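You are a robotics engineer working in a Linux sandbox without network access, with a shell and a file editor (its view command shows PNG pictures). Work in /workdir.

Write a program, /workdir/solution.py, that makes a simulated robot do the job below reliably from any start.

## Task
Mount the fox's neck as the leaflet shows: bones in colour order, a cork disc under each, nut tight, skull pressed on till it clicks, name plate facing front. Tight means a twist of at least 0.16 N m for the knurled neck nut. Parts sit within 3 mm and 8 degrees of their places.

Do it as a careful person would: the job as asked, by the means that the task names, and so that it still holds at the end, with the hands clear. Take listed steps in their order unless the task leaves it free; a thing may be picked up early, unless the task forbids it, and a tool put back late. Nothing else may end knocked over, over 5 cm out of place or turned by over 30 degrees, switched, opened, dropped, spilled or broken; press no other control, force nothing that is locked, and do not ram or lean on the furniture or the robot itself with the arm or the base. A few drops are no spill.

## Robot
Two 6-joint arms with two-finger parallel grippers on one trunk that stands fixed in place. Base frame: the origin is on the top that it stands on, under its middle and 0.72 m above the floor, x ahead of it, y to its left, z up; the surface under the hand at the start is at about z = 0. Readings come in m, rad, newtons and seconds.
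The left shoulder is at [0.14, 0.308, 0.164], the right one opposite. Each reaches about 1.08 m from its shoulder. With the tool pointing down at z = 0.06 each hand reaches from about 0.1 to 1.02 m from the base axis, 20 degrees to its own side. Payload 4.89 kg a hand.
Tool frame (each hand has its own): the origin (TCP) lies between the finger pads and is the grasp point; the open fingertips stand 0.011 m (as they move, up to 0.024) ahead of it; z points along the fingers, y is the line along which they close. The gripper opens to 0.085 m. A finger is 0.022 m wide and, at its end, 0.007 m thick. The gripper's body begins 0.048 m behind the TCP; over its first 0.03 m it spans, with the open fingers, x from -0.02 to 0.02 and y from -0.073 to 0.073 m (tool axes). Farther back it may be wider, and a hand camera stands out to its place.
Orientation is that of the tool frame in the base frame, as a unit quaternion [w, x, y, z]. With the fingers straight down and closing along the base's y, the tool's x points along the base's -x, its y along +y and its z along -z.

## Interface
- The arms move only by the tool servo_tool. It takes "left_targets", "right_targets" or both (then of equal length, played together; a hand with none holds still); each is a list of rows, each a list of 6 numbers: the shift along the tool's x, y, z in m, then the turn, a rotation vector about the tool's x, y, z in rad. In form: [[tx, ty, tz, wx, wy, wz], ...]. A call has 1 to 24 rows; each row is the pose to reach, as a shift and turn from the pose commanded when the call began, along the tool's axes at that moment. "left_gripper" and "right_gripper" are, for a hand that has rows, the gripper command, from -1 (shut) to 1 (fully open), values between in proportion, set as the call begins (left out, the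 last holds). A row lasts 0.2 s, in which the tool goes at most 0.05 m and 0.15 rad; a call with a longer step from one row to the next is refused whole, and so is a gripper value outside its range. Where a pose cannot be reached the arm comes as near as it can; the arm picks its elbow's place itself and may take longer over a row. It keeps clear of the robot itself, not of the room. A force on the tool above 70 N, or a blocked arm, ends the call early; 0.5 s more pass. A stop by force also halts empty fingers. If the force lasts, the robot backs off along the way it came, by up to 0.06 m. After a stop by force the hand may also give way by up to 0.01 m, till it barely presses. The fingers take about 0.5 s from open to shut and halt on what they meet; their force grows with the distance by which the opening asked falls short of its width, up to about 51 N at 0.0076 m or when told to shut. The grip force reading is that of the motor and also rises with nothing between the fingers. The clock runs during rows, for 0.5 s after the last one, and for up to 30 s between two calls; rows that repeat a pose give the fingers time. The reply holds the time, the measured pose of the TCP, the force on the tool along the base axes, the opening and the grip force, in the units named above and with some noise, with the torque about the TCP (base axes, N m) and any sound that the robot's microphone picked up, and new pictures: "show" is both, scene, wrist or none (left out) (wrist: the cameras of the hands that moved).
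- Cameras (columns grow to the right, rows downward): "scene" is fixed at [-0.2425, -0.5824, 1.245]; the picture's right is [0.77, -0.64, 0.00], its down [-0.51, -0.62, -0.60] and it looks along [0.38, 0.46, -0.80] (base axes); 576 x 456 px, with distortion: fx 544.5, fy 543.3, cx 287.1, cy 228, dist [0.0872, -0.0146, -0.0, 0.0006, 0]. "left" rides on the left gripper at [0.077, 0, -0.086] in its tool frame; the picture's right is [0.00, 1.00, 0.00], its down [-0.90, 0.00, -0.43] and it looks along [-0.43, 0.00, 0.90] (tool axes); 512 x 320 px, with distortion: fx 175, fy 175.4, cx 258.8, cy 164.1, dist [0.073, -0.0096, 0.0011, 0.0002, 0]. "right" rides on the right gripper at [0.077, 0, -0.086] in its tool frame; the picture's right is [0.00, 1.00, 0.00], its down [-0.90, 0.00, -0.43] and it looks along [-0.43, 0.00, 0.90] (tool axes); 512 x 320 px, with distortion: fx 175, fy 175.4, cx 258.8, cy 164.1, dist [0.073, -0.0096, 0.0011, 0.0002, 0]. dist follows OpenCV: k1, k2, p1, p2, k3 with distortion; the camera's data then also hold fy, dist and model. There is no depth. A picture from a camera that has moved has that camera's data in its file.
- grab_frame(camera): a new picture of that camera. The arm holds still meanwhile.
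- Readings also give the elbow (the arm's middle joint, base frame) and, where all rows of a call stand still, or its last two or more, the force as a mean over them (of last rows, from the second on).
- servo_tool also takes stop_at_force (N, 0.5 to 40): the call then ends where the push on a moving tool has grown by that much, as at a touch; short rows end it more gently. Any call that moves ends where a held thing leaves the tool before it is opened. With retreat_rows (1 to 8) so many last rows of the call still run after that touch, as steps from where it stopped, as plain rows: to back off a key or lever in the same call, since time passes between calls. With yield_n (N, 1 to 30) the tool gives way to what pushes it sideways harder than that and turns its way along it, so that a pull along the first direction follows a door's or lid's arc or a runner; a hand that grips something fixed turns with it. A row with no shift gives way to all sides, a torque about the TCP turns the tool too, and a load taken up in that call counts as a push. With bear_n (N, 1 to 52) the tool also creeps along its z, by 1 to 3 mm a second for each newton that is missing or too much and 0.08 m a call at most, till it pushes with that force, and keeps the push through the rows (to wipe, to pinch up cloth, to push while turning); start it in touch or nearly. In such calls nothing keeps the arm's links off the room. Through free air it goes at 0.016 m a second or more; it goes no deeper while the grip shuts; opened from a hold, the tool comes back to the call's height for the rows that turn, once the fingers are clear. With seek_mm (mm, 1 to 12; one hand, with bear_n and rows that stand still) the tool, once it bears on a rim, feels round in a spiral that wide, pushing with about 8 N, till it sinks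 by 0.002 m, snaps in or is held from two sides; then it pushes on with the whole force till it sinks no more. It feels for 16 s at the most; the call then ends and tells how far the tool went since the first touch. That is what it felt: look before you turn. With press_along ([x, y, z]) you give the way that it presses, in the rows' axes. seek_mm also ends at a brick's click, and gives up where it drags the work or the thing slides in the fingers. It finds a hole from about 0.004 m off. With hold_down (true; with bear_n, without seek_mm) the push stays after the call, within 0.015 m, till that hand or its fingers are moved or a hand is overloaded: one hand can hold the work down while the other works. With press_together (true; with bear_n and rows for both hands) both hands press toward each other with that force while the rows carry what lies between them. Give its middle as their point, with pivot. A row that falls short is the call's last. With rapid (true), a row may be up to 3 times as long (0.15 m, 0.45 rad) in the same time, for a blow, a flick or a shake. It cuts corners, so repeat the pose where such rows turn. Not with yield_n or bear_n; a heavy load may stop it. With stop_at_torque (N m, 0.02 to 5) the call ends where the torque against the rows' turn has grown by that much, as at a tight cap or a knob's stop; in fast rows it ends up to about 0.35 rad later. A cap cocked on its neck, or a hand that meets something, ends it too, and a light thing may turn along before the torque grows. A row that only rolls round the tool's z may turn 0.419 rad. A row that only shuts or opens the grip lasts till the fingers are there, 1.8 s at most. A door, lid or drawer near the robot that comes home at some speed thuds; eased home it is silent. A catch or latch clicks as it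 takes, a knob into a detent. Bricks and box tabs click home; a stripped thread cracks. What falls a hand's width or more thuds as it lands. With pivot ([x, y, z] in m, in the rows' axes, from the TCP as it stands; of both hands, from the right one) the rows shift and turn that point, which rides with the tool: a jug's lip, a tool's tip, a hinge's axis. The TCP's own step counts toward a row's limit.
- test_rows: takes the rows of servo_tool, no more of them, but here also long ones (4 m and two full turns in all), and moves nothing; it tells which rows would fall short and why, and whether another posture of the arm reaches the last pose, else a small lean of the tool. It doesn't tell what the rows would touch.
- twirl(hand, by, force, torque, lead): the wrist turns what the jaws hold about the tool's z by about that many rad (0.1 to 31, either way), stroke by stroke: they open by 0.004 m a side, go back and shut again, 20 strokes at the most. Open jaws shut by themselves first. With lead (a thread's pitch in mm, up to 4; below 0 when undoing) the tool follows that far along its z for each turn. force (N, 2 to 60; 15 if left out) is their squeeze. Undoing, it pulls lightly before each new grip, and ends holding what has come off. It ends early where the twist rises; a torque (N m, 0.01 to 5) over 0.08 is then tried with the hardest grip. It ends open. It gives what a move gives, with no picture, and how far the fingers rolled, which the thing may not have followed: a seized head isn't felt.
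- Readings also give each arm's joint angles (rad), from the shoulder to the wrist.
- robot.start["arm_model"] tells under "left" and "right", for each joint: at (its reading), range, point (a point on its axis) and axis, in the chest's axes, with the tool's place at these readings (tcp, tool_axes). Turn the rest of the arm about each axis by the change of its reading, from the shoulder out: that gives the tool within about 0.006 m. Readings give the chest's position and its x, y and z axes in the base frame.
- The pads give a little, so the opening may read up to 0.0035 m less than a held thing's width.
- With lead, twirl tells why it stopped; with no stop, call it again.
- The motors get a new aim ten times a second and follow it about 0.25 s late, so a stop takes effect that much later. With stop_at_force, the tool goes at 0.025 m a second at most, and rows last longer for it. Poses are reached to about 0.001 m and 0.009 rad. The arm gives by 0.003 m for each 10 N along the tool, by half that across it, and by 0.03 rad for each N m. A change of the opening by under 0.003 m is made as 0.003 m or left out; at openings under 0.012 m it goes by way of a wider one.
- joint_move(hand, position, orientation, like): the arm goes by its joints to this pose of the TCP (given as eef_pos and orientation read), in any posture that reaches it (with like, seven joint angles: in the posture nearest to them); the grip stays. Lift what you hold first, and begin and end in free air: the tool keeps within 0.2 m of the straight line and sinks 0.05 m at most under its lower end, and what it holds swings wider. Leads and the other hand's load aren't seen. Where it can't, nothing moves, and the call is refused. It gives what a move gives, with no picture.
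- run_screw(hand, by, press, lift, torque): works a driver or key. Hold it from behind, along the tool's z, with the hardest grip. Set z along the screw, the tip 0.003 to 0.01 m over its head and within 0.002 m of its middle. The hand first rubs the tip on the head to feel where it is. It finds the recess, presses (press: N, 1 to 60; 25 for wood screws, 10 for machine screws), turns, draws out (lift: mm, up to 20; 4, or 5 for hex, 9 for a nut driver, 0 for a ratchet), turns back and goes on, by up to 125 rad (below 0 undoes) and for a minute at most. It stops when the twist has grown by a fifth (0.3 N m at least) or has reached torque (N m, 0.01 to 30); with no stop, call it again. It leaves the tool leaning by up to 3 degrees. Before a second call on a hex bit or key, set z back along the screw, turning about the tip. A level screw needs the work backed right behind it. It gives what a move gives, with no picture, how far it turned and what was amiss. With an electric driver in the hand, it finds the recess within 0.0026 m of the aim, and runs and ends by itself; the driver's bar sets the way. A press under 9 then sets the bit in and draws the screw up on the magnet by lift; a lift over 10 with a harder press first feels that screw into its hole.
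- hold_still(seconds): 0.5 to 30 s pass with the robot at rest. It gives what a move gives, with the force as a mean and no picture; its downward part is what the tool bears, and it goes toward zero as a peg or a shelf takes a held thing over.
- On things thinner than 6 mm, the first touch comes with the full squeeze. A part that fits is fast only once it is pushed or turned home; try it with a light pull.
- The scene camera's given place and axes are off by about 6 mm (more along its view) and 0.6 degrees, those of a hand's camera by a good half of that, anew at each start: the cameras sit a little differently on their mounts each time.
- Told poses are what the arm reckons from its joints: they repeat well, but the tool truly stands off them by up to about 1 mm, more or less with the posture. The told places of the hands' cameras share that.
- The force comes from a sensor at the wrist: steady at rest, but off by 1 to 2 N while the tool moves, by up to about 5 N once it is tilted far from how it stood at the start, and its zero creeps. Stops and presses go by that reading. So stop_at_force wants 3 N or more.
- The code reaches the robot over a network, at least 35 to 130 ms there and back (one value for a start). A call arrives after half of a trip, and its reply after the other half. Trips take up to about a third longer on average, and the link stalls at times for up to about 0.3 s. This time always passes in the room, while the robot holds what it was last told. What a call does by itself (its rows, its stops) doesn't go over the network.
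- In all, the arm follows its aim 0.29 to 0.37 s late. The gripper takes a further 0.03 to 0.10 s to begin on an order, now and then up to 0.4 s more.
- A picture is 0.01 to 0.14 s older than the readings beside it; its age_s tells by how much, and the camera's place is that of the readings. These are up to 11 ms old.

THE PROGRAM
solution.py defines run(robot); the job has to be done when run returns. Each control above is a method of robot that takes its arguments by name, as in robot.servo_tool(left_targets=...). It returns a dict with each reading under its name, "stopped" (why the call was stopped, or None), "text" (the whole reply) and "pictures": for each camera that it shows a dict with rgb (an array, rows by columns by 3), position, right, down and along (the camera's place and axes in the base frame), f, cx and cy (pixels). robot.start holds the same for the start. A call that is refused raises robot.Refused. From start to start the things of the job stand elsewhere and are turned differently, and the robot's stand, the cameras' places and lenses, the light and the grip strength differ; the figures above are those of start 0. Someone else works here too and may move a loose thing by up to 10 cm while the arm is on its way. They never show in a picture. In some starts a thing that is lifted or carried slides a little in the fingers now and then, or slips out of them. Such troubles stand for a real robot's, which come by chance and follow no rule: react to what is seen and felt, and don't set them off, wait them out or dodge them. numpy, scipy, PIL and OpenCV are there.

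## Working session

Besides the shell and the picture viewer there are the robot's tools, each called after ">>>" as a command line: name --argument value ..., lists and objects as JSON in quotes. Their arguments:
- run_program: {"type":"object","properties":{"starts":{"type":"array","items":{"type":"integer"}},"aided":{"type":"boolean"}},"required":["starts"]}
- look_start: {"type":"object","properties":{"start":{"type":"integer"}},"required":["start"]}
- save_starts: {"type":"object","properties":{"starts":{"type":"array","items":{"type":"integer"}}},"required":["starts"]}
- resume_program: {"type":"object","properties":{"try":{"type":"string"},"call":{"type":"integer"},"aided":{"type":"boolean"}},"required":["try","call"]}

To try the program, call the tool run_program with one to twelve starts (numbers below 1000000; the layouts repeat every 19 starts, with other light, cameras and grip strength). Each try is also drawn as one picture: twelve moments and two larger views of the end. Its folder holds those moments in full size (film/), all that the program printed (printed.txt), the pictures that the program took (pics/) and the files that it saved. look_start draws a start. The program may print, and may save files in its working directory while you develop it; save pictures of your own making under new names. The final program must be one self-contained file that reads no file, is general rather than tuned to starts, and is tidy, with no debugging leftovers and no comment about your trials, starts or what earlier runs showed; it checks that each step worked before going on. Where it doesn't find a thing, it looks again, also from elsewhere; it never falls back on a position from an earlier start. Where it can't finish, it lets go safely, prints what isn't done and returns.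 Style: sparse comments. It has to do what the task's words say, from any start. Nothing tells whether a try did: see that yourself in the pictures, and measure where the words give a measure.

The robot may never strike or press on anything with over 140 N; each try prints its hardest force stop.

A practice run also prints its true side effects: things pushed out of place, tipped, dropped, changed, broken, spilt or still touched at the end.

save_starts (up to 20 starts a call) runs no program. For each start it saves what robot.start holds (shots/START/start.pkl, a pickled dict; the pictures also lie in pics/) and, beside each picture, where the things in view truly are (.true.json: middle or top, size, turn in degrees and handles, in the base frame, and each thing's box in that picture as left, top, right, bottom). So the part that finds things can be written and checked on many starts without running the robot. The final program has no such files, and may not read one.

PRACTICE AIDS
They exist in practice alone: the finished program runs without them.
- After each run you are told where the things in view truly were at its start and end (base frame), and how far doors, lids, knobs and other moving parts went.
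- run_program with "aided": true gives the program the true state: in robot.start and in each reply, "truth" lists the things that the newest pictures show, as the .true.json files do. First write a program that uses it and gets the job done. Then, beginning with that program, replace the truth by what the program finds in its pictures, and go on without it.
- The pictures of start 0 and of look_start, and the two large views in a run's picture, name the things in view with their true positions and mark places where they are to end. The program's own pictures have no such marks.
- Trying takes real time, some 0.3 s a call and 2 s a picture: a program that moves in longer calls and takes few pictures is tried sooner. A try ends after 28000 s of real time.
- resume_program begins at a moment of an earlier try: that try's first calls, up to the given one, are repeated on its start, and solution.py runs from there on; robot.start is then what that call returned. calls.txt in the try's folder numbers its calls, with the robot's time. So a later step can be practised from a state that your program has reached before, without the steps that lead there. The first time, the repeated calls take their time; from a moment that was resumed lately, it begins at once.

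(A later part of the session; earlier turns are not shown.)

```bash
cd /workdir && cat src/e_linkage.py src/f_arm.py
```

```text
# The arms' kinematics and the room they need.

def hand_axes(yaw, tilt):
    """Fingers down, leaning by tilt with the wrist toward yaw; the camera is then on top."""
    return rot((0, 0, yaw)) @ rot((0, tilt, 0)) @ np.diag([-1.0, 1.0, -1.0])


def angle(axis, u, v):
    return np.arctan2(axis @ np.cross(u, v), u @ v - (axis @ u) * (axis @ v))


def beads(a, b, radius, count):
    return np.c_[np.linspace(a, b, count), np.full(count, radius)]


def hand_balls(width):
    """Balls (x, y, z, radius) that cover the gripper and its camera, in the tool's frame."""
    end, y = fingertip(width), width / 2
    half = [beads((x, y + 0.0035, end - 0.0035), (x, y + 0.0035, end - 0.03), 0.0035, 4) for x in (-0.0075, 0, 0.0075)]
    half += [beads((0, y + 0.009, end - 0.014), (0, y + 0.012, end - 0.032), 0.008, 3),
             beads((0, y + 0.018, end - 0.055), (0, 0.04, -0.075), 0.018, 3),
             beads((0, 0.016, -0.068), (-0.036, 0.014, -0.11), 0.02, 3),
             beads((0.085, 0.01, -0.092), (0.085, 0.01, -0.106), 0.011, 2),
             beads((0.064, 0.008, -0.1), (0.04, 0.008, -0.12), 0.018, 2)]
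    half = np.concatenate(half)
    return np.r_[half, half * [1, -1, 1, 1], beads((0, 0, -0.1), (0, 0, -0.19), 0.04, 4)]


HAND_BALLS = len(hand_balls(0.04))


def part_balls(part):
    bounds = [(solid.min(0), solid.max(0)) for solid in part.solids]
    return np.array([[*(low + high) / 2, (high - low).max() / 2] for low, high in bounds])


def carried(T, balls):
    return np.c_[put(T, balls[:, :3]), balls[:, 3]]


def between(balls, others):
    return (norm(balls[:, None, :3] - others[:, :3]) - balls[:, None, 3] - others[:, 3]).min()


class Boxes:
    """Obstacles, as the bounding boxes of posed solids."""

    def __init__(self, shapes):
        frames, halves = [], []
        for T, solids in shapes:
            for solid in solids:
                frames.append(inv(T @ pose((solid.min(0) + solid.max(0)) / 2)))
                halves.append(np.ptp(solid, axis=0) / 2)
        self.frames, self.halves = np.array(frames), np.array(halves)

    def distance(self, balls):
        local = (self.frames[:, :3, :3] @ balls[:, :3].T + self.frames[:, :3, 3:]).transpose(0, 2, 1)
        return (norm(np.maximum(np.abs(local) - self.halves[:, None], 0)) - balls[:, 3]).min()


class Linkage:
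    """A six-joint arm whose second to fourth axes are parallel; it keeps the posture it starts in."""

    def __init__(self, model, chest):
        self.real = norm(np.array(model['axis'])) > 0.5
        self.zero = np.array(model['at'])[self.real]
        self.low, self.high = np.array(model['range'])[self.real].T
        axes = np.array(model['axis'])[self.real] @ chest[:3, :3].T
        self.axes = axes / norm(axes)[:, None]
        self.points = p = put(chest, np.array(model['point'])[self.real])
        self.tool = chest @ pose(model['tcp'], rot(rotvec(np.array(model['tool_axes']).T)))
        self.wrist = p[5] + self.axes[5] * ((p[4] - p[5]) @ self.axes[5])
        upper_end = p[2] + self.axes[1] * ((p[1] - p[2]) @ self.axes[1])
        self.links = [beads(p[0] - 0.12 * UP, p[0], 0.07, 3), beads(p[1], upper_end, 0.06, 8),
                      np.r_[beads(p[2], p[3], 0.045, 9), [[*p[2], 0.07]]],
                      beads(p[3], p[4], 0.056, 3), beads(p[4], self.wrist, 0.056, 3)[1:]]

    def frames(self, q):
        T, frames = np.eye(4), []
        for axis, point, turn in zip(self.axes, self.points, q - self.zero):
            R = rot(axis * turn)
            T = T @ pose(point - R @ point, R)
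            frames.append(T)
        return frames

    def forward(self, q):
        return self.frames(q)[-1] @ self.tool

    def jacobian(self, q, point):
        frames = self.frames(q)
        axes = np.array([T[:3, :3] @ axis for T, axis in zip(frames, self.axes)])
        points = np.array([put(T, p) for T, p in zip(frames, self.points)])
        return np.r_[np.cross(axes, point - points).T, axes.T]

    def inverse(self, T):
        """The joint angles for a tool pose, or None where it is out of reach."""
        a, p, n = self.axes, self.points, self.axes[1]
        D = T @ inv(self.tool)
        out, offset = put(D, self.wrist) - p[0], (self.wrist - p[0]) @ n
        ahead = np.cross(n, a[0]) * np.sign(np.cross(n, a[0]) @ (self.wrist - p[0]))
        span = out @ out - (out @ a[0]) ** 2 - offset ** 2
        if span < 0.1 ** 2:
            return None
        base = angle(a[0], offset * n + np.sqrt(span) * ahead, out)
        D = pose(p[0], rot(-base * a[0])) @ pose(-p[0]) @ D
        last = D[:3, :3] @ a[5]
        fifth = np.cross(n, last) * np.sign(np.cross(n, a[5]) @ a[4])
        if norm(fifth) < 0.3:
            return None
        fifth /= norm(fifth)
        pitch = angle(n, a[4], fifth)
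        goal = put(D, self.wrist) + rot(n * pitch) @ (p[3] - self.wrist)
        upper, fore, whole = (v - n * (v @ n) for v in (p[2] - p[1], p[3] - p[2], goal - p[1]))
        bend = (whole @ whole - upper @ upper - fore @ fore) / (2 * norm(upper) * norm(fore))
        if abs(bend) > 0.97:
            return None
        elbow = np.arccos(bend) * np.sign(angle(n, upper, fore)) - angle(n, upper, fore)
        shoulder = angle(n, upper + rot(n * elbow) @ fore, whole)
        q = self.zero + [base, shoulder, elbow * np.sign(a[2] @ n), (pitch - shoulder - elbow) * np.sign(a[3] @ n),
                         angle(fifth, rot(n * pitch) @ a[5], last), angle(last, fifth, D[:3, :3] @ a[4])]
        middle = (self.low + self.high) / 2
        q = middle + wrap(q - middle)
        return q if (q > self.low + 0.04).all() and (q < self.high - 0.04).all() else None

    def keeps_posture(self, q):
        again = self.inverse(self.forward(q))
        return again is not None and np.abs(again - q).max() < 0.05

    def balls(self, q, hand):
        frames = self.frames(q)
        return [carried(T, link) for T, link in zip(frames, self.links)] + [carried(frames[5] @ self.tool, hand)]

    def room(self, q, hand, boxes, other_arm):
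        """The least distance from the moving parts of the arm to anything else."""
        links = self.balls(q, hand)
        moving, wrist = np.concatenate(links[1:]), np.concatenate(links[3:5])
        lowest = moving[:, 2] - moving[:, 3]
        bulky = (moving[:, 3] > 0.01) & (np.arange(len(moving)) < len(moving) - len(hand) + HAND_BALLS)
        return min(boxes.distance(moving), boxes.distance(links[2]) - 0.03, boxes.distance(wrist) - 0.018,
                   lowest[bulky].min() - BOARD_TOP, lowest.min() + 0.008, between(moving, other_arm) - 0.02,
                   between(links[5], links[2]), between(np.concatenate(links[4:]), np.concatenate(links[:2])) - 0.01)


# Moving one arm.

OPEN = 0.085
JOINT_STEP = np.radians(0.1)
CAMERA = np.array([0.076, 0.0, -0.086])


def camera_at(point, yaw, tilt):
    return pose(point, hand_axes(yaw, tilt)) @ pose(-CAMERA)


class Arm:
    def __init__(self, cell, side):
        self.cell, self.side = cell, side
        chest = pose(cell.reply['chest position'], np.array(cell.reply['chest axes']).T)
        self.linkage = Linkage(cell.reply['arm_model'][side], chest)
        self.aim, self.opening = self.pose, OPEN
        self.mount, self.board_colour = np.zeros(6), np.full(3, 0.4)
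        self.part = self.grasp = self.in_hand = self.plinth = None

    def reading(self, name):
        return np.array(self.cell.reply[f'{self.side}_{name}'], float)

    @property
    def pose(self):
        q = self.reading('orientation')
        return pose(self.reading('eef_pos'), Rotation.from_quat(np.roll(q, -1)).as_matrix())

    @property
    def joints(self):
        return self.reading('joint angles')[self.linkage.real]

    @property
    def force(self):
        return self.reading('contact_force')

    @property
    def part_pose(self):
        return self.pose @ self.in_hand

    def corrected(self, view):
        return view.correct(nudged(np.eye(4), self.mount), self.board_colour, self.cell.scene)

    def look(self):
        frame = self.cell.robot.grab_frame(camera=self.side)
        keep_view(self, frame)  #dbg
        return self.corrected(View(frame['pictures'][self.side], self.pose, float(self.reading('gripper_width'))))

    def send(self, poses, opening=None, **options):
        """One call of servo_tool. Returns why it was stopped, if it was."""
        steps = [inv(self.aim) @ T for T in poses]
        options[self.side + '_targets'] = [np.r_[T[:3, 3], rotvec(T[:3, :3])].tolist() for T in steps]
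        if opening is not None:
            self.opening = float(np.clip(opening, 0, OPEN))
            options[self.side + '_gripper'] = 2 * self.opening / OPEN - 1
        reply = self.cell.reply = self.cell.robot.servo_tool(**options)
        self.cell.clicked |= any(line.startswith('heard') and 'snap' in line for line in reply['text'].split('\n'))
        if "on the row's line" in reply['text']:
            way = poses[-1][:3, 3] - self.aim[:3, 3]
            self.aim = blend(self.aim, poses[-1], (self.pose - self.aim)[:3, 3] @ way / max(way @ way, 1e-9))
        else:
            self.aim = self.pose if reply['stopped'] or 'bear_n' in options else poses[-1]
        trace(self, poses, options)  #dbg
        if self.part and not self.has_part():
            part, self.part = self.part, None
            self.cell.scene.note_slip(part, self.part_pose)
            raise Trouble('it slipped out of the fingers')
        return reply['stopped']

    def has_part(self):
        return 'left the tool' not in self.cell.reply['text'] and self.reading('gripper_width') > self.opening + 0.0015

    def follow(self, poses, opening=None, step=0.04, **options):
        """Goes through poses by straight lines; returns why it was stopped, if it was."""
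        rows = []
        for A, B in zip([self.aim] + poses, poses):
            distance, turn = gap(A, B)
            count = int(max(distance / step, turn / 0.125)) + 1
            rows += [blend(A, B, (i + 1) / count) for i in range(count)]
        rows.append(rows[-1])
        while rows:
            far = [gap(self.aim, T)[1] > 1.8 for T in rows[:24]] + [True]
            count = max(far.index(True), 1)
            stopped = self.send(rows[:count], opening, **options)
            if stopped:
                return stopped
            rows, opening = rows[count:], None
        return None

    def move(self, *poses, opening=None, step=0.04):
        """A move through free air."""
        stopped = self.follow(list(poses), opening, step)
        distance, turn = gap(self.pose, poses[-1])
        if stopped or distance > 0.012 or turn > 0.06:
            self.aim = self.pose
            raise Trouble(f'the {self.side} arm did not get where it should')
        self.aim = blend(self.aim, self.pose, 0.35)
        if distance > 0.002 or turn > 0.012:
            self.aim = self.pose
            self.follow([poses[-1]])

    def feel(self, shift, force, step=0.005):
        """A slow straight move that ends at a touch; returns whether it touched."""
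        return bool(self.follow([moved(self.aim, shift)], step=max(step, norm(shift) / 22), stop_at_force=force))

    def seek(self, force, radius):
        """Bears down with the held part and feels round for the place where it sinks."""
        self.send([self.aim] * 3, bear_n=force, seek_mm=radius / MM)

    def grip(self, opening):
        self.send([self.aim] * 3, opening)

    def twirl(self, turns, torque):
        """Turns what lies between the fingers along its thread; returns whether it grew tight."""
        self.cell.reply = self.cell.robot.twirl(hand=self.side, by=2 * np.pi * turns, force=15, torque=torque,
                                                lead=np.sign(turns) * THREAD_PITCH / MM)
        self.aim = self.pose
        note('twirl', self.pose[:3, 3] * 1e3, self.cell.reply.get('fingers rolled'), self.cell.reply['stopped'])  #dbg
        return bool(self.cell.reply['stopped'])

    def withdraw(self):
        """Backs the fingers away from what is between them."""
        self.move(self.aim @ pose((0, 0, -0.02)), self.aim @ pose((0, 0, -0.06)), step=0.02)

    def release(self):
        self.part = None
        self.grip(max(self.opening, self.grasp.opening))
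        self.withdraw()

    def settle(self, part_pose):
        """Brings the held part to a pose more exactly, by whole steps of the joints' encoders."""
        choices = np.array(list(itertools.product((0, 1, -1, 2, -2), repeat=6)))
        weights = 1 / np.array([0.00015, 0.00015, 0.001, 0.005, 0.005, 0.008])
        for _ in range(3):
            now = self.part_pose
            error = np.r_[part_pose[:3, 3] - now[:3, 3], rotvec(part_pose[:3, :3] @ now[:3, :3].T)]
            note('settle', error * 1e3)  #dbg
            if norm(error[:2]) < 0.0003 and np.abs(error * weights)[2:].max() < 2:
                break
            J = self.linkage.jacobian(self.joints, now[:3, 3]) * JOINT_STEP
            steps = choices + np.round(np.linalg.solve(J, error))
            best = steps[np.argmin(norm((steps @ J.T - error) * weights) ** 2 + 0.3 * np.count_nonzero(steps, 1))]
            q = self.joints
            change = inv(self.linkage.forward(q)) @ self.linkage.forward(q + best * JOINT_STEP)
            self.follow([self.aim @ change])

    def balls(self, opening=None):
        balls = hand_balls(self.opening if opening is None else opening)
        return np.r_[balls, carried(self.in_hand, part_balls(self.part))] if self.part else balls

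    def measurer(self, without=()):
        """A function that tells how much room the arm has at some joint angles."""
        other = next(arm for arm in self.cell.arms if arm is not self)
        other_balls = np.concatenate(other.linkage.balls(other.joints, other.balls()))
        boxes = self.cell.scene.obstacles(without)
        return lambda q, balls: -1 if q is None else self.linkage.room(q, balls, boxes, other_balls)

    def route(self, goal, opening=None):
        """Poses that lead to a goal as directly as the things around allow, or None."""
        room, balls = self.measurer(), self.balls(max(self.opening, opening or 0))
        first, last = self.joints, self.linkage.inverse(goal)
        if room(last, balls) < 0.001:
            return None
        at_ends = min(room(first, balls), room(last, balls)) - 0.002
        plain = itertools.product([np.zeros(6)], (0.02, 0.007), (0, 0.15, 0.22, 0.3, 0.36, 0.44))
        bowed = itertools.product(np.random.default_rng(0).normal(0, 0.35, (25, 6)), [0.007], (0.15, 0.34))
        for bow, margin, height in itertools.chain(plain, bowed):
            up, down = ([moved(T, UP * rise) for rise in np.linspace(0, max(height - T[2, 3], 0), 6)]
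                        for T in (self.aim, goal))
            lines = [self.linkage.inverse(T) for T in up[1:] + down[::-1]]
            if any(q is None for q in lines):
                continue
            shares = np.linspace(0, 1, int((np.abs(lines[5] - lines[4]) + 3 * np.abs(bow)).max() / 0.04) + 2)[:, None]
            sweep = lines[4] + shares * (lines[5] - lines[4]) + np.sin(np.pi * shares) * bow
            if (all(room(q, balls) >= min(margin, at_ends) for q in itertools.chain(sweep[::-1], lines))
                    and all(self.linkage.keeps_posture(q) for q in sweep)):
                return [up[-1], *self.strides(sweep), down[-1], goal]
        return None

    def try_travel(self, goal, opening=None):
        route = self.route(goal, opening)
        if route:
            self.move(*route, opening=opening)
        return bool(route)

    def travel(self, goal, opening=None):
        if not self.try_travel(goal, opening):
            raise Trouble(f'the {self.side} arm finds no free way')

    def strides(self, sweep):
        """Tool poses along a sweep of the joints, each about one row from the last."""
        poses = [self.linkage.forward(q) for q in sweep]
        costs = [max(d / 0.039, t / 0.12) for d, t in (gap(A, B) for A, B in zip(poses, poses[1:]))]
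        ends = np.r_[0, np.cumsum(costs)]
        at = np.linspace(0, ends[-1], int(ends[-1] * 1.05) + 2)[1:-1]
        return [self.linkage.forward(q) for q in np.array([np.interp(at, ends, angles) for angles in sweep.T]).T]
```

```bash
cd /workdir && cat src/g_scene.py src/h_grasp.py src/i_cell.py
```

```text
# What is where.

SURE = 0.55
TRUNK = [(np.eye(4), [block(0.09, 0.05, 0, 0.14, (-0.02, 0))]),
         (pose((0, 0, 0.11), rot((0, -0.23, 0))), [block(0.035, 0.035, 0, 1.0)])]
SEARCHED = BOARD_HALF + 0.1
UNSEEN_THINGS = block(0.3, 0.6, 0, 0.24, (0.45, 0))
# The leaflet leans back from the board's far edge.
LEAFLET = pose((BOARD_HALF[0] + 0.01, 0, -BOARD_TOP), rot((0, 0.62, 0))), block(0.05, 0.6, 0, 0.335, (0.05, 0))
STEPS = [COLLAR, PLATE] + [part for neck_bone in BONES for part in (DISC, neck_bone)] + [NUT, SKULL]


class Thing:
    """A part at a pose. sure is how well it was seen; at 0 it has to be looked at from all sides."""

    def __init__(self, part, T, sure=1.0):
        self.part, self.T, self.sure = part, T, sure

    @property
    def middle(self):
        return put(self.T, self.part.core.mean(0))

    @property
    def upright(self):
        return lean_of(self.T) < (0.2 if self.part is SKULL else 0.05)


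class Scene:
    def __init__(self):
        self.board = self.plinth = None
        self.loose, self.stands, self.mounted, self.misses = [], [], [], []

    def seat(self, part):
        """Where the next part belongs, in the plinth's frame."""
        if part is PLATE:
            return flat(*SLOT_FLOOR, np.pi / 2)
        if part is SKULL:
            return flat(*ROD_FOOT[:2], ROD_LENGTH - SOCKET_DEPTH, np.pi / 2)
        return flat(*ROD_FOOT[:2], sum(t.part.height for t in self.mounted if t.part is not PLATE), -np.pi / 2)

    def mount(self, part):
        self.mounted.append(Thing(part, self.seat(part)))

    def from_rod(self, T):
        return norm((T[:3, 3] - put(self.plinth, ROD_FOOT))[:2])

    def note_slip(self, part, T):
        """Notes where to look first for a part that slipped; it may have fallen into its place."""
        if norm((T - self.plinth @ self.seat(part))[:2, 3]) < 0.015:
            self.mount(part)
        else:
            self.loose.append(Thing(part, moved(T, UP * (self.floor(T[:3, 3]) - put(T, part.points)[:, 2].min())), 0))

    def shapes(self, without=()):
        """The things that stand on the board and the plinth, other than the stands."""
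        shapes = [(t.T, t.part.solids) for t in self.loose if t not in without]
        shapes += [(self.plinth @ t.T, t.part.solids) for t in self.mounted]
        return shapes + [(self.plinth, [block(0.0035, 0.0035, 0, ROD_LENGTH, ROD_FOOT[:2])])]

    def obstacles(self, without=()):
        if self.plinth is None:
            return Boxes(TRUNK + [(np.eye(4), [UNSEEN_THINGS])])
        # The plinth is taken a little low, so that the fingers may work on its top.
        furniture = [(moved(self.plinth, -UP * 0.003), PLINTH.solids), (self.board @ LEAFLET[0], [LEAFLET[1]])]
        return Boxes(TRUNK + furniture + [(t.T, STANDS[t.part][1]) for t in self.stands] + self.shapes(without))

    def stand_under(self, part, T):
        reach = 0.04 if part is SKULL else 0.008
        return next((t for t in self.stands if t.part is part and lean_of(T) < 0.2
                     and norm((t.T - T)[:2, 3]) < reach and abs(t.T[2, 3] - T[2, 3]) < 0.003), None)

    def floor(self, points):
        return np.select([covers(self.plinth, PLINTH_HALF, points), covers(self.board, BOARD_HALF, points)],
                         [BOARD_TOP + PLINTH_HEIGHT, BOARD_TOP])

    def of_kind(self, part):
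        return [t for t in self.loose if t.part is part]

    def missing(self, part):
        return STEPS.count(part) - sum(t.part is part for t in self.loose + self.mounted)

    def taken(self, part, T):
        """Whether another thing is known to be where a part was sighted."""
        return (Boxes(self.shapes()[:-1] + TRUNK).distance(np.array([[*put(T, part.core.mean(0)), 0]])) < 0.001
                or any(norm((t.T - T)[:2, 3]) < 0.018 for t in self.of_kind(part)))

    def doubt(self, part, T):
        """What speaks against a sighting: the times that the part was sought there in vain."""
        return 0.12 * sum(t.part is part and norm(t.middle - Thing(part, T).middle) < 0.015 for t in self.misses)

    def add(self, part, T, sure):
        if self.missing(part) and not self.taken(part, T):
            note('found', part.name, T[:3, 3] * 1e3, 'yaw %.0f lean %.0f sure %.2f' % (np.degrees(yaw_of(T)), np.degrees(lean_of(T)), sure))  #dbg
            self.loose.append(Thing(part, T, sure))
            return True
        return False

    def find_stands(self, views):
        """Finds the things that wait on stands, and so the stands."""
        for part in (SKULL, PLATE, DISC):
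            if any(t.part is part for t in self.stands + self.loose + self.mounted):
                continue
            places = grid(self.board, BOARD_HALF, BOARD_TOP + STANDS[part][0])
            found = locate(views, PLATE_TOP if part is PLATE else part, places, 30 if part is DISC else 16)
            if part is PLATE:
                found = best_first((score + max(match(view, HOLDER, T) for view in views) - 0.15,
                                    T @ flat(0, 0, 0, np.pi * (T[:3, 0] @ self.plinth[:3, 1] < 0))) for score, T in found)
            note('stand', part.name, [round(float(f[0]), 2) for f in found[:10]])  #dbg
            for score, T in found:
                if score > SURE and self.add(part, T, score):
                    self.stands.append(Thing(part, T))

    def sightings(self, views, part, rests, region, half):
        """Poses in a region at which a part is seen to rest on something, with their scores, best first."""
        found, count = [], 3 if max(half) < 0.1 else 6 if part.period else 24
        for z in (BOARD_TOP + PLINTH_HEIGHT, BOARD_TOP, 0):
            places = grid(region, half, z)
            allowed = np.abs(self.floor(places) - z) < MM
            for rest in rests if allowed.any() else []:
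                found += [(score, T @ rest) for score, T in locate(views, part.lying(rest), places, count, allowed)]
        if part in STANDS:
            places = grid(region, half, BOARD_TOP + STANDS[part][0])
            found += [(score + 0.05, T) for score, T in locate(views, PLATE_TOP if part is PLATE else part, places, count)
                      if self.stand_under(part, T)]
        if part in BONES:
            places = grid(self.plinth @ pose(ROD_FOOT), (0.03, 0.03), self.plinth[2, 3] + SQUARE_LENGTH)
            found += [(score, T) for score, T in locate(views, part, places, 1) if self.from_rod(T) < 0.005]
        return best_first((score - self.doubt(part, T), T) for score, T in found if not self.taken(part, T))

    def recheck(self, views, reach=np.inf):
        """Measures the loose things near the cameras anew, and notes those that have changed."""
        for thing in [t for t in self.loose if not (t.part is PLATE and t.upright)]:
            fits = [slide([v], thing.part, thing.T, (5, 3, 2, 1.5)) for v in views
                    if norm((v.T - thing.T)[:2, 3]) < reach and in_sight(v, thing.part, thing.T) > 0.85]
            if not fits:
                continue
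            T, score = max(fits, key=lambda f: f[1])
            if score < 0.5: note('doubt', thing.part.name, thing.T[:3, 3] * 1e3, '%.2f' % score)  #dbg
            if score < 0.2:
                self.loose.remove(thing)
            elif score < (0.65 if thing.upright else 0.45) * thing.sure:
                thing.sure = 0
            else:
                thing.T = T

    def find_missing(self, views, trusted=False):
        """Adds the missing parts that the views clearly show."""
        for part in dict.fromkeys(STEPS):
            if self.missing(part) and part is not PLATE:
                for score, T in self.sightings(views, part, part.rests[:1], self.board, SEARCHED):
                    if score > SURE + 0.05:
                        self.add(part, T, score * trusted)

    def leads(self, views, part):
        """What may be a missing part, lying any way up; the likeliest first."""
        stands = Boxes([(t.T, STANDS[t.part][1]) for t in self.stands] + [(self.plinth, [SLOT_FRAME])])
        found = self.sightings(views, part, part.rests[:2], self.board, SEARCHED)
        found = best_first((score - 0.15 * (stands.distance(np.array([[*put(T, part.core.mean(0)), 0]])) < 0.004), T)
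                           for score, T in found if score > 0.25)
        note('leads', [(round(float(s), 2), T[:3, 3] * 1e3) for s, T in found[:5]])  #dbg
        return [Thing(part, T, 0) for _, T in found]

    def identify(self, views, thing):
        """Finds out how a thing lies, or notes that it is not there."""
        part = thing.part
        self.loose = [t for t in self.loose if t is not thing]
        guesses = [T for _, T in self.sightings(views, part, part.rests, flat(*thing.middle), (0.05, 0.05))[:8]]
        shapes = [PLATE_TOP if part is PLATE and self.stand_under(part, T) else part for T in guesses]
        fits = [slide(views, shape, T, (5, 3, 2, 1.5))[::-1] for shape, T in zip(shapes, guesses)]
        if not any(score > 0.75 for score, _ in fits):
            askew = [refine(views, part, T, [0.006] * 3 + [0.3] * 3, (9, 7, 5, 4, 3, 2, 1.5)) for T in guesses]
            fits += [(score - 0.06, T) for T, score in askew
                     if put(T, part.points)[:, 2].min() > self.floor(put(T, part.points)).min() - 0.003]
        note('identify', part.name, [(round(float(s), 2), int(np.degrees(lean_of(T)))) for s, T in fits])  #dbg
        for score, T in best_first((score - self.doubt(part, T), T) for score, T in fits):
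            if score > 0.42 and self.add(part, plate_way_round(views, T, thing.T) if part is PLATE else T, score):
                return
        self.misses.append(thing)
        self.find_missing(views)

    def sight_last(self, views):
        """The part that was mounted last, as the views show it near its place, or None."""
        part, seat = self.mounted[-1].part, self.plinth @ self.mounted[-1].T
        lean = 0.05 * (part is SKULL)
        spread = [0.001, 0.001, 0.004 if part is NUT else 0.001, lean, lean, 0.1 * bool(part.period)]
        T, score = refine(views, PLATE_TOP if part is PLATE else part, seat, spread, (6, 4, 3, 2, 1.5))
        note('sight', part.name, len(views), (T - seat)[:3, 3] * 1e3, np.degrees(rotvec((inv(seat) @ T)[:3, :3])), '%.2f' % score)  #dbg
        if score < 0.25:
            return None
        return Thing(part, plate_way_round(views, T, seat) if part is PLATE else T, score)


# Ways to hold a thing and to lay it down.

TILT = 0.87  # The lean at which the hand and its camera pass beside the rod.
HOVER = 0.06


class Grasp:
    """The tool's pose in a part's frame, and how wide the part is between the pads."""

    def __init__(self, part, T, width):
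        self.T, self.width = T, width
        self.opening = min(width + (0.026 if part is SKULL or width < 0.01 else 0.01), OPEN)


def mounting_grasp(part, turn, tilt, lowest=-np.inf):
    """With no turn, the wrist is toward the part's -x."""
    R = hand_axes(np.pi + turn, tilt)
    finger_end = np.array([-0.011 if tilt else 0, 0, fingertip(part.width)])
    return Grasp(part, pose(np.r_[part.grip[:2], max(part.low, lowest)] - R @ finger_end, R), part.width)


def loose_grasps(thing, floor):
    """Grasps that close along a level line, for a thing that lies any way up."""
    part, core = thing.part, put(thing.T, thing.part.core)
    yaws = []
    for axis in thing.T[:3, part.axes].T:
        if abs(axis[2]) < 0.95:
            yaws += [np.arctan2(axis[1], axis[0]), np.arctan2(-axis[1], -axis[0])]
        elif not part.period:
            yaws += list(np.radians(range(0, 360, 30)))
    for inset, tilt, yaw in itertools.product((0.007, 0.003), (0, 0.45, -0.3, 0.8, -0.6, 1.05), yaws):
        R = hand_axes(yaw, tilt)
        across = core @ R[:, 1]
        pinched = (core[across > across.max() - MM].mean(0) + core[across < across.min() + MM].mean(0)) / 2
        lowest_corner = np.array([-0.011 * np.sign(tilt), 0, fingertip(np.ptp(across))])
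        T = pose(pinched, R) @ pose(np.array([-np.sign(tilt), 0, 1]) * inset - lowest_corner)
        lift = max(floor - put(T, lowest_corner)[2], 0)
        if lift < 0.0025:
            yield Grasp(part, inv(thing.T) @ moved(T, UP * lift), np.ptp(across))
    if part in BONES and thing.upright:
        # The body stands out above the wings, and above those of its neighbours.
        for yaw in (0, np.pi):
            yield Grasp(part, pose((-0.003, 0, 0.0128 + fingertip(0.021)), hand_axes(yaw, 0)), 0.021)


def ways_down(part, in_hand, opening):
    """Poses over the ground from which a held part may be let go, with their faults; the most upright first."""
    leans = itertools.product(np.radians(range(-60, 61, 15)), np.radians(range(-60, 61, 30)))
    balls, ways = carried(inv(in_hand), hand_balls(opening)), []
    for R in [np.eye(3)] + [hand_axes(0, tilt) @ rot((roll, 0, 0)) @ in_hand[:3, :3] for tilt, roll in leans]:
        hand = carried(part.resting(R), balls)
        drop = max(0, (hand[:, 3] + 0.008 * (hand[:, 3] > 0.01) - hand[:, 2]).max())
        if drop < 0.015:
            ways.append((lean_of(R) + 10 * drop, moved(part.resting(R), UP * drop)))
    return sorted(ways, key=lambda way: way[0])


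# Looking about with both arms.

# Camera places (x, y, z, tilt) from which an arm looks the table over; y is toward its own side.
LOOKOUTS = [(0.39, 0.25, 0.39, 0.3), (0.39, 0.08, 0.44, 0.3), (0.24, 0.12, 0.42, 0.15), (0.47, 0.36, 0.42, 0.5)]


class Cell:
    def __init__(self, robot):
        self.robot, self.reply = robot, robot.start
        self.scene, self.clicked = Scene(), False
        self.arms = self.left, self.right = Arm(self, 'left'), Arm(self, 'right')

    def nearer_first(self, point):
        return self.arms if point[1] > 0 else self.arms[::-1]

    def rod_yaw(self, arm):
        """The hand's yaw for work at the rod, in the plinth's frame."""
        return 1.0 if arm is self.left else np.pi / 2

    def park(self, arm):
        x, y, yaw = (0.27, 0.49, 0.0) if arm is self.left else (0.35, -0.36, 1.2)
        goal = pose((x, y, 0.3), hand_axes(yaw, TILT))
        if gap(arm.pose, goal)[0] > 0.02:
            arm.travel(goal)

    def make_way(self, arm):
        self.park(self.left if arm is self.right else self.right)

    def survey(self, arm, lookouts):
        views = []
        for x, y, z, tilt in lookouts:
            if arm.try_travel(camera_at((x, y if arm is self.left else -y, z), 0, tilt), OPEN):
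                views.append(arm.look())
        return views

    def look_round(self, spot):
        """Close pictures of a spot from several sides."""
        views = []
        for arm in self.nearer_first(spot):
            self.make_way(arm)
            for yaw in (-2.1, 0, 2.1):
                places = (pose(spot, hand_axes(yaw, tilt)) @ pose(-UP * distance)
                          for distance in (0.08, 0.13, 0.19, 0.26) for tilt in (-0.3, 0, TILT, 0.4))
                if any(arm.try_travel(place, OPEN) for place in places):
                    views.append(arm.look())
            if len(views) > 1:
                break
        return views

    def prepare(self):
        """Finds the board, the plinth and the parts, and calibrates both cameras."""
        for arm in self.arms:
            if self.scene.plinth is None:
                arm.move(moved(arm.aim, UP * max(0.33 - arm.aim[2, 3], 0)), opening=OPEN)
            else:
                self.park(arm)
        views = {self.left: [], self.right: []}
        for lookouts in (LOOKOUTS[1::-1], LOOKOUTS[2:]):
            views[self.right] += self.survey(self.right, lookouts)
            views[self.left] += self.survey(self.left, lookouts)
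            if self.find_furniture(views):
                break
            self.park(self.left)
        else:
            raise Trouble('the board and the plinth were not found')
        every = [arm.corrected(view) for arm in self.arms for view in views[arm]]
        untouched = not self.scene.stands
        self.scene.recheck(every)
        self.scene.find_stands(every)
        self.scene.find_missing(every, untouched)
        for arm in (self.right, self.left):
            self.make_way(arm)
            self.sight_rod(arm, views[arm])

    def find_furniture(self, views):
        every = views[self.left] + views[self.right]
        board = find_board(every)
        if board is None or not all(views.values()):
            return False
        self.scene.board = board
        for arm in self.arms:
            arm.board_colour = board_colour(views[arm], board)
            arm.mount = calibrate(views[arm], [], rough_mount(views[arm]), None)[0]
            for view in views[arm]:
                arm.corrected(view)
        found = locate(every, PLINTH, grid(board, BOARD_HALF, BOARD_TOP + PLINTH_HEIGHT), 3)
        note('board', board[:3, 3] * 1e3, 'plinth', [(round(float(s), 2), T[:2, 3] * 1e3) for s, T in found])  #dbg
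        if not found or found[0][0] < SURE - 0.1:
            return False
        self.scene.plinth = slot_in_front(every, found[0][1])
        return True

    def sight_rod(self, arm, far_views):
        """Measures the rod from close by, in the posture in which the arm works at it."""
        rod = self.scene.plinth @ flat(*ROD_FOOT, self.rod_yaw(arm))
        views = []
        for place in [(0.085, 0.035, 0.277), (0.085, -0.07, 0.277), (0.06, -0.01, 0.31)]:
            arm.travel(rod @ camera_at(place, 0, TILT), OPEN)
            views.append(arm.look())
        mount, plinth, share = calibrate(far_views, views, arm.mount, self.scene.plinth)
        note('calibrated', arm.side, mount * 1e3, put(plinth, ROD_FOOT) * 1e3, '%.2f' % share)  #dbg
        if share < 0.4:
            raise Trouble('the rod could not be measured')
        arm.mount, arm.plinth, self.scene.plinth = mount, plinth, plinth

    def examine(self, thing):
        self.scene.identify(self.look_round(thing.middle), thing)

    def hunt(self, part):
        """Looks the table over for a missing part, and takes a close look at what might be it."""
        for lookouts in (LOOKOUTS[:2], LOOKOUTS[2:]):
            views = []
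            for arm in self.arms:
                self.make_way(arm)
                views += self.survey(arm, lookouts)
            self.scene.recheck(views)
            self.scene.find_stands(views)
            self.scene.find_missing(views)
            for lead in [] if self.scene.of_kind(part) else self.scene.leads(views, part)[:3]:
                self.examine(lead)
                if self.scene.of_kind(part):
                    break
            if self.scene.of_kind(part):
                return
        raise Trouble(f'the {part.name} was not found')

    def whereabouts(self, part):
        """A loose part of this kind that has been seen well; those on their stands come first."""
        for _ in range(6):
            if not self.scene.of_kind(part):
                self.hunt(part)
            thing = max(self.scene.of_kind(part),
                        key=lambda t: (bool(self.scene.stand_under(part, t.T)), t.T[0, 3] + 0.3 * t.T[1, 3]))
            if thing.sure:
                return thing
            self.examine(thing)
        raise Trouble(f'the {part.name} could not be made out')
```

```bash
cd /workdir && cat src/j_handler.py src/k_job.py
```

```text
# Picking things up and putting them down.

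class Handler(Cell):
    def arm_for(self, part):
        return self.right if part in BONES + [NUT] else self.left

    def mounting_grasps(self, thing):
        """The grasps from which a thing can go straight to its place, the handiest first."""
        part = thing.part
        if not thing.upright:
            return []
        on_stand = self.scene.stand_under(part, thing.T)
        from_above = part in (PLATE, NUT, SKULL) or part is DISC and not on_stand
        liked = 0.6 if self.arm_for(part) is self.left else 0.0
        turns = liked - np.pi - yaw_of(thing.T) + np.radians(sorted(range(-165, 181, 15), key=abs))
        return [mounting_grasp(part, turn, 0 if from_above else TILT, -np.inf if on_stand else 0)
                for turn in ([0] if part.period else turns)]

    def rated(self, arm, thing, grasps, least=0.0025, without=None):
        """The grasps that leave the hand some room on its way down, each with that room (up to 7 mm)."""
        room, wide = arm.measurer([thing, without]), hand_balls(OPEN)
        for grasp in grasps:
            narrow, spare = hand_balls(grasp.opening), 0.007
            for rise, balls, need in [(0, narrow, 0), (0.015, narrow, 0), (0.035, narrow, 0), (HOVER, wide, 0.01)]:
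                if spare > least:
                    spare = min(spare, room(arm.linkage.inverse(moved(thing.T @ grasp.T, UP * rise)), balls) - need)
            if spare > least:
                yield spare, grasp

    def best_reached(self, thing, choices):
        """Of choices (cost, arm, grasp), the arm and grasp of the cheapest that has a way there."""
        for _, arm, grasp in sorted(choices, key=lambda choice: choice[0])[:6]:
            if arm.route(moved(thing.T @ grasp.T, UP * HOVER), OPEN):
                return arm, grasp
        return None

    def pick(self, part):
        """Gets a part into the hand that mounts it."""
        arm = self.arm_for(part)
        for _ in range(8):
            thing = self.whereabouts(part)
            self.make_way(arm)
            choice = self.best_reached(thing, [(-round(spare / 0.0015), arm, grasp) for spare, grasp
                                               in self.rated(arm, thing, self.mounting_grasps(thing))])
            if not choice:
                self.lay_ready(thing)
            elif self.take(thing, *choice):
                return
        raise Trouble(f'the {part.name} could not be picked up')

    def lay_ready(self, thing, neighbours=7):
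        """Moves a thing to a free place and stands it up, or else takes away what is in the way."""
        for arm in self.arms:
            self.park(arm)
        grasps, choices = list(loose_grasps(thing, self.scene.floor(thing.middle))), []
        for arm in self.nearer_first(thing.middle):
            for spare, grasp in self.rated(arm, thing, grasps, -0.0015):
                for fault, _ in ways_down(thing.part, inv(grasp.T), grasp.opening)[:1]:
                    choices.append((round(fault - 60 * spare + 2 * (spare < 0.001), 1), arm, grasp))
        choice = self.best_reached(thing, choices)
        if choice:
            note('lay ready', thing.part.name, choice[0].side, 'of', len(choices), 'width %.1f' % (choice[1].width * 1e3))  #dbg
            if self.take(thing, *choice):
                self.put_down(choice[0])
            return
        for other in sorted(self.scene.loose, key=lambda t: norm(t.middle - thing.middle))[1:1 + neighbours]:
            if any(any(self.rated(arm, thing, grasps, -0.0015, other)) for arm in self.arms):
                self.lay_ready(other, 0) if other.sure else self.examine(other)
                return
        thing.sure = 0
        raise Trouble(f'the {thing.part.name} lies where no hand gets at it')

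    def take(self, thing, arm, grasp):
        """Looks at a thing from above and picks it up; returns False if it is not as was thought."""
        part, expected = thing.part, thing.T
        arm.travel(moved(thing.T @ grasp.T, UP * HOVER), OPEN)
        views = [arm.look()]
        self.scene.recheck(views, 0.15)
        self.scene.find_missing(views)
        if thing in self.scene.loose and part in (SKULL, PLATE) and thing.upright:
            self.measure_closely(arm, thing, views)
        shift, turn = gap(thing.T, expected)
        if (thing not in self.scene.loose or not thing.sure or shift > 0.012 or turn > 0.4
                or not any(self.rated(arm, thing, [grasp], -0.002))):
            return False
        tool = thing.T @ grasp.T
        note('take', part.name, thing.T[:3, 3] * 1e3, np.degrees(rotvec(thing.T[:3, :3])), 'yaw %.2f tilt %.2f' % (wrap(np.arctan2(-tool[0, 1], tool[1, 1])), np.arcsin(tool[2, 0])))  #dbg
        arm.grasp, thing.sure = grasp, 0
        arm.move(moved(tool, UP * 0.05), moved(tool, UP * 0.035), opening=grasp.opening)
        arm.feel(-UP * 0.027, 4)
        arm.feel(UP * (tool[2, 3] - arm.aim[2, 3]), 4, 0.002)
        if arm.pose[2, 3] > tool[2, 3] + 0.003:
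            arm.withdraw()
            raise Trouble(f'the fingers met something on the way to the {part.name}')
        arm.grip(grasp.width - 0.007)
        if not arm.has_part() or abs(arm.reading('gripper_width') - grasp.width + MM) > 0.004:
            self.scene.misses.append(thing)
            arm.release()
            raise Trouble(f'the {part.name} did not sit in the fingers as it should')
        self.scene.loose.remove(thing)
        arm.part, arm.in_hand = part, inv(arm.pose) @ thing.T
        across = put(arm.in_hand, part.core)[:, 1]
        arm.in_hand[1, 3] -= (across.min() + across.max()) / 2
        if not part.period:
            arm.in_hand = arm.in_hand @ flat(0, 0, 0, np.arctan2(grasp.T[0, 1], -grasp.T[1, 1]))
        arm.move(moved(arm.aim, UP * 0.015), moved(arm.aim, UP * HOVER), step=0.01)
        return True

    def measure_closely(self, arm, thing, views):
        """Measures the skull or the standing plate from both sides."""
        hover = arm.aim
        for side in (1, -1):
            if any(arm.try_travel(moved(hover, hover[:3, 1] * side * way + UP * 0.01)) for way in (0.05, 0.03)):
                views.append(arm.look())
        arm.travel(hover)
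        if thing.part is SKULL:
            thing.T, score = refine(views, SKULL, thing.T, [0.003, 0.003, 0.002, 0.1, 0.1, 0.1], (6, 4, 3, 2, 1.5))
        else:
            shape = HOLDER if self.scene.stand_under(PLATE, thing.T) else PLATE
            T, score = refine(views, shape, thing.T, [0.003, 0.003, 0, 0, 0, 0.03], (4, 3, 2, 1.5))
            thing.T = plate_way_round(views, T, T)
        note('measured closely %.2f' % score)  #dbg
        if score < 0.3:
            thing.sure = 0

    def free_places(self, arm):
        """Poses in which the held part can be let go, such that it is then easy to take hold of."""
        part, user = arm.part, self.arm_for(arm.part)
        room, boxes, hand = arm.measurer(), self.scene.obstacles(), hand_balls(arm.grasp.opening)
        spots = sorted(grid(self.scene.board, BOARD_HALF - 0.04, BOARD_TOP, 0.03).reshape(-1, 3),
                       key=lambda spot: norm(spot - arm.part_pose[:3, 3]))
        spots = [spot for margin in (0.045, 0.02) for spot in spots
                 if margin < boxes.distance(np.array([[*spot, 0]])) < (0.045 if margin < 0.045 else np.inf)]
        yaws = yaw_of(self.scene.plinth @ self.scene.seat(part)) + np.radians(sorted(range(-150, 181, 30), key=abs))
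        for _, way in ways_down(part, arm.in_hand, arm.grasp.opening):
            cradles = [t.T for t in self.scene.stands if t.part is part is SKULL and lean_of(way) < 0.01]
            for T in itertools.chain(cradles, (flat(*spot, yaw) @ way for spot in spots for yaw in yaws)):
                tool, stood = T @ inv(arm.in_hand), Thing(part, flat(*T[:3, 3], yaw_of(T)))
                if (all(room(arm.linkage.inverse(moved(tool, UP * rise)), hand) > 0.004 for rise in (0, HOVER))
                        and (any(T is U for U in cradles) or boxes.distance(carried(T, part_balls(part))) > 0.012)
                        and (lean_of(T) > 0.6 or any(self.rated(user, stood, self.mounting_grasps(stood))))):
                    yield T

    def put_down(self, arm):
        for place in itertools.islice(self.free_places(arm), 10):
            note('put down', arm.part.name, place[:3, 3] * 1e3, 'yaw %.0f lean %.0f' % (np.degrees(yaw_of(place)), np.degrees(lean_of(place))))  #dbg
            if arm.try_travel(moved(place, UP * HOVER) @ inv(arm.in_hand)):
                return self.set_down(arm, HOVER)
        raise Trouble(f'there is no free place for the {arm.part.name}')

    def set_down(self, arm, height):
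        """Lowers the held part by about a height until it touches, and lets go."""
        if not arm.feel(-UP * (height - 0.008), 4):
            arm.feel(-UP * 0.014, 3.5, 0.0015)
        self.scene.loose.append(Thing(arm.part, arm.part_pose, 0))
        arm.release()

    def recover(self):
        """Frees both hands after a mishap."""
        for arm in self.arms:
            if gap(arm.aim, arm.pose)[0] > 0.002:
                arm.move(arm.pose)
            if arm.part:
                on_rod = self.scene.from_rod(arm.part_pose) < 0.02
                clear = self.scene.plinth[2, 3] + ROD_LENGTH + 0.02 if on_rod else 0.08
                arm.move(moved(arm.aim, UP * max(clear - arm.part_pose[2, 3], 0)), step=0.01)
                self.put_down(arm)
            elif arm.grasp and arm.measurer()(arm.joints, arm.balls()) < 0.006:
                arm.release()


# The job.

TIGHT = 0.18
# The skull's top and the underside of its jaw, from its seat, before it has clicked home.
CROWN = np.array([0.003, 0, 0.047])
JAW = np.array([0.09, 0, 0.0042])


class Job(Handler):
    def over_rod(self, yaw):
        return flat(*ROD_FOOT[:2], ROD_LENGTH, yaw)

    def present(self, arm, target):
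        """Carries the held part to a pose, and measures there how it lies in the fingers."""
        arm.travel(target @ inv(arm.in_hand))
        part = arm.part
        spread = [0.003, 0.0007, 0.002, 0.02, 0.05, 0.04 * bool(part.period)]
        if part is NUT:
            spread = [0.002, 0.0007, 0, 0, 0, 0]
        T, score = refine([arm.look()], part, arm.part_pose, spread, (6, 4, 2.5, 1.5, 1.5))
        D = inv(arm.part_pose) @ T  #dbg
        note('in hand', part.name, (put(D, part.grip) - part.grip) * 1e3, np.degrees(rotvec(D[:3, :3])), '%.2f' % score)  #dbg
        if score < 0.3 and part not in (PLATE, DISC):
            raise Trouble(f'the {part.name} has shifted in the fingers')
        if score >= 0.3 and not (part is PLATE and gap(T, arm.part_pose)[0] < 0.002):
            arm.in_hand = inv(arm.pose) @ T

    def find_hole(self, arm, target, spacing):
        """Lowers the held part until the rod's tip is in its hole; returns the force in free air."""
        for offset in np.r_[ring(0, 0.004, 1), ring(spacing, 0.004, 6), ring(2 * spacing, 0.004, 12)]:
            over = moved(target, offset)
            arm.move(moved(arm.aim, UP * max(over[2, 3] - arm.part_pose[2, 3], 0)), over @ inv(arm.in_hand), step=0.01)
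            arm.settle(over)
            unloaded = arm.force
            if not arm.feel(-UP * 0.012, 3.5, 0.0012) or arm.part_pose[2, 3] < target[2, 3] - 0.004:
                return unloaded
        raise Missed(f'the {arm.part.name} did not go onto the rod')

    def slide_down(self, arm, height, unloaded, bears):
        """Guides the held part down the rod to a height, giving way to the rod's side push.

        Where it bears on something at that height, it has to be felt to do so.
        """
        stalls, end = 0, height - 0.007 * bears
        while arm.part_pose[2, 3] > end + 0.0012:
            on_taper = arm.part_pose[2, 3] > arm.plinth[2, 3] + SQUARE_LENGTH - 0.006
            way = min(arm.part_pose[2, 3] - height - 0.006, 0.03 if on_taper else 0.06)
            step = 0.002 if on_taper else 0.005
            if way < 0.004:
                way, step = arm.part_pose[2, 3] - end, 0.0015
            if arm.feel(-UP * way, 4 + 1.5 * stalls, step):
                if arm.part_pose[2, 3] < height + 0.004:
                    return
                stalls += 1
                if stalls > 8:
                    raise Trouble(f'the {arm.part.name} sticks on the rod')
            push = (arm.force - unloaded) * [1, 1, 0]
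            if norm(push) > 1.2:
                arm.follow([moved(arm.aim, push / norm(push) * min(0.0002 * norm(push), 0.001))])
        if bears:
            raise Missed(f'nothing was felt under the {arm.part.name}')

    def insert(self, arm, mouth, least, most):
        """Lowers the held part into a close fit, where it has to sink by between two depths."""
        over = moved(mouth, UP * 0.005)
        arm.move(moved(over, UP * 0.015) @ inv(arm.in_hand), over @ inv(arm.in_hand), step=0.01)
        arm.settle(over)
        for radius, force in ((0, 4), (0, 10), (0.002, 4), (0.004, 4), (0, 10)):
            if radius:
                arm.seek(8, radius)
            if not arm.feel(UP * (mouth[2, 3] - most - arm.part_pose[2, 3]), force, 0.0015):
                break
            if arm.part_pose[2, 3] < mouth[2, 3] - least:
                return
        raise Missed(f'the {arm.part.name} did not go into its place')

    def thread(self, arm, part):
        """Slips the collar, a disc or a bone over the rod."""
        self.pick(part)
        tip = arm.plinth @ self.over_rod(self.rod_yaw(arm) - np.pi)
        height = (arm.plinth @ self.scene.seat(part))[2, 3]
        if arm.grasp.T[2, 2] < -0.95:
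            # The rod fits only this far between fingers that point straight down.
            height = max(height + 0.002, tip[2, 3] - 0.06)
        elif part is DISC:
            height += 0.0045
        self.present(arm, moved(tip, UP * 0.03))
        self.slide_down(arm, height, self.find_hole(arm, tip, 0.0015), part is not DISC)

    def set_plate(self, arm):
        seat = self.scene.seat(PLATE)
        self.make_way(arm)
        views = []
        for shift in (0, -0.05):
            arm.travel(arm.plinth @ moved(seat, (shift, 0, 0.06)) @ mounting_grasp(PLATE, 0, 0).T, OPEN)
            views.append(arm.look())
        plinth, share = sight_slot(views, arm.plinth)
        note('slot', put(plinth, SLOT_FLOOR) * 1e3, np.degrees(yaw_of(plinth)), '%.2f' % share)  #dbg
        if share < 0.4:
            raise Missed('the slot was not seen')
        self.pick(PLATE)
        self.present(arm, plinth @ moved(seat, (-0.03, 0, 0.031)))
        self.insert(arm, plinth @ moved(seat, -UP * SLOT_FLOOR[2]), 0.0065, 0.017)

    def set_nut(self, arm):
        self.pick(NUT)
        tip = arm.plinth @ self.over_rod(np.pi)
        self.present(arm, moved(tip, UP * 0.03))
        self.insert(arm, tip, 0.008, 0.026)

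    def touch(self, arm, surface, opening):
        """Feels for a surface with the fingertips; returns how far above its expected pose it is."""
        tool = surface @ pose(UP * fingertip(opening), hand_axes(np.pi, 0))
        arm.travel(moved(tool, UP * 0.035), opening)
        if not arm.feel(-UP * 0.025, 4):
            arm.feel(-UP * 0.02, 4, 0.0015)
        note('touch %.1f' % ((arm.pose[2, 3] - tool[2, 3]) * 1e3))  #dbg
        return arm.pose[2, 3] - tool[2, 3]

    def tighten(self, arm):
        """Runs the nut down until it is tight, then tries the twist and feels that it is down."""
        seat = arm.plinth @ self.scene.mounted[-1].T @ flat(0, 0, 0, -np.pi / 2)
        arm.grasp = mounting_grasp(NUT, 0, 0, 0.006)
        working = seat @ arm.grasp.T

        def reach_down():
            arm.travel(moved(working, UP * 0.04), arm.grasp.opening)
            if arm.feel(-UP * 0.04, 4):
                raise Trouble('the fingers did not get round the nut')

        reach_down()
        for _ in range(6):
            stopped = arm.twirl(2, TIGHT + 0.04)
            arm.grip(arm.grasp.opening)
            arm.move(working)
            if stopped:
                break
        arm.grip(NUT.width - 0.01)
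        tight = arm.has_part() and arm.send([arm.aim @ flat(0, 0, 0, 0.004 * i) for i in range(1, 21)], stop_at_torque=TIGHT)
        arm.release()
        if not tight:
            raise Trouble('the nut is not tight')
        if self.touch(arm, moved(seat, UP * NUT.height), 0.013) > 0.003:
            reach_down()
            arm.twirl(-1.5, 1.0)
            arm.release()
            raise Trouble('the nut jammed before it was down')
        arm.withdraw()

    def push(self, arm, force):
        """Pushes down until the skull clicks, the force is reached or the fingers slide; then eases off."""
        touching, unloaded = arm.pose, arm.force[2]
        while not self.clicked and arm.force[2] - unloaded < force and gap(arm.pose, touching)[0] < 0.004:
            if arm.follow([moved(arm.aim, -UP * 0.002)]):
                break
        arm.follow([arm.pose])

    def prop_snout(self, arm):
        """Puts the shut fingers under the skull's jaw; returns the way back, or None if there is no way."""
        for yaw in (-2.0, -2.1, -1.9):
            shelf = arm.plinth @ self.scene.seat(SKULL) @ pose(JAW, hand_axes(yaw, 1.47)) @ pose((-0.011, 0, -0.008))
            below = moved(shelf, -UP * 0.011)
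            beside = below @ pose((0, 0, -0.037))
            if arm.try_travel(beside, 0):
                arm.move(below, shelf, step=0.008)
                return below, beside
        return None

    def press_skull(self, arm, helper):
        """Sets the skull on the rod and presses it until it clicks."""
        self.pick(SKULL)
        self.clicked = False
        tip, seat = arm.plinth @ self.over_rod(np.pi / 2), arm.plinth @ self.scene.seat(SKULL)
        self.present(arm, moved(tip, UP * 0.035))
        self.slide_down(arm, seat[2, 3] + 0.002, self.find_hole(arm, tip, 0.001), True)
        note('seated skull', (arm.part_pose - seat)[:3, 3] * 1e3)  #dbg
        self.snap(arm, helper, seat)  #dbg
    def snap(self, arm, helper, seat):  #dbg
        arm.grip(0)
        self.push(arm, 0.35 * arm.reading('grip_force'))
        skull, arm.part = Thing(SKULL, seat, 0), None
        self.scene.loose.append(skull)
        # A harder push may slide the pads, and the loose skull nods forward unless its snout is propped.
        way_back = not self.clicked and self.prop_snout(helper)
        if way_back:
            arm.release()
            helper.look()  #dbg
            if abs(self.touch(arm, seat @ pose(CROWN), 0)) < 0.007:
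                self.push(arm, 55)
            helper.look()  #dbg
            arm.withdraw()
            helper.move(*way_back, step=0.01)
        else:
            self.push(arm, 55)
            arm.release()
        if not self.clicked:
            raise Trouble('the skull did not click')
        self.scene.loose.remove(skull)
        self.scene.mount(SKULL)

    def confirm(self, views):
        """Makes sure that the part mounted last sits in its place; if not, it counts as loose again."""
        last = self.scene.mounted[-1]
        seat = Thing(last.part, self.scene.plinth @ last.T)

        def sits(thing):
            return thing and np.less(gap(thing.T, seat.T), (0.01, 0.1)).all()

        if views and sits(self.scene.sight_last(views)):
            return
        views = self.look_round(seat.middle)
        seen = self.scene.sight_last(views)
        if sits(seen):
            return
        self.scene.mounted.pop()
        if seen:
            self.scene.loose.append(seen)
            raise Trouble(f'the {last.part.name} sits askew')
        self.scene.find_missing(views)
        raise Missed(f'the {last.part.name} is not in its place')

    def mount(self, number):
        part, views = STEPS[number], []
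        arm = self.arm_for(part)
        if part is SKULL:
            return self.press_skull(arm, self.right)
        if len(self.scene.mounted) == number:
            if part is PLATE:
                self.set_plate(arm)
            elif part is NUT:
                self.set_nut(arm)
            else:
                self.thread(arm, part)
            note('seated', part.name, (arm.part_pose - arm.plinth @ self.scene.seat(part))[:3, 3] * 1e3)  #dbg
            self.scene.mount(part)
            arm.release()
            if part is not PLATE:
                views = [arm.look()]
        self.confirm(views)
        if part is NUT:
            self.make_way(arm)
            self.tighten(arm)

    def attempt(self, name, action, *arguments):
        """Runs an action; returns the trouble that it met, if any."""
        try:
            action(*arguments)
        except (Trouble, self.robot.Refused, ValueError, cv2.error) as trouble:
            print(f'{name}: {trouble}')
            note('TROUBLE', trouble, '' if isinstance(trouble, Trouble) else traceback.format_exc())  #dbg
            return trouble
        return None

    def persist(self, number):
        """Mounts one part, in several tries if need be; returns whether it is done."""
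        name, measured = STEPS[number].name, number > 0
        for _ in range(7):
            note('STEP', number, name); keep_state(self, number)  #dbg
            if not any(arm.part for arm in self.arms):
                measured = measured or not self.attempt('survey', self.prepare)
                if measured:
                    trouble = self.attempt(name, self.mount, number)
                    if not trouble:
                        return True
                    measured = not isinstance(trouble, Missed)
            self.attempt('freeing the hands', self.recover)
        return False

    def run(self):
        for number in range(len(STEPS)):
            if not self.persist(number):
                print('Not done:', ', '.join(part.name for part in STEPS[number:]))
                break
        else:
            print('Done.')
        for arm in self.arms:
            if arm.part:
                self.attempt('letting go', self.set_down, arm, arm.part_pose[2, 3] - BOARD_TOP)
            self.attempt('parking', self.park, arm)


def run(robot):
    Job(robot).run()
```

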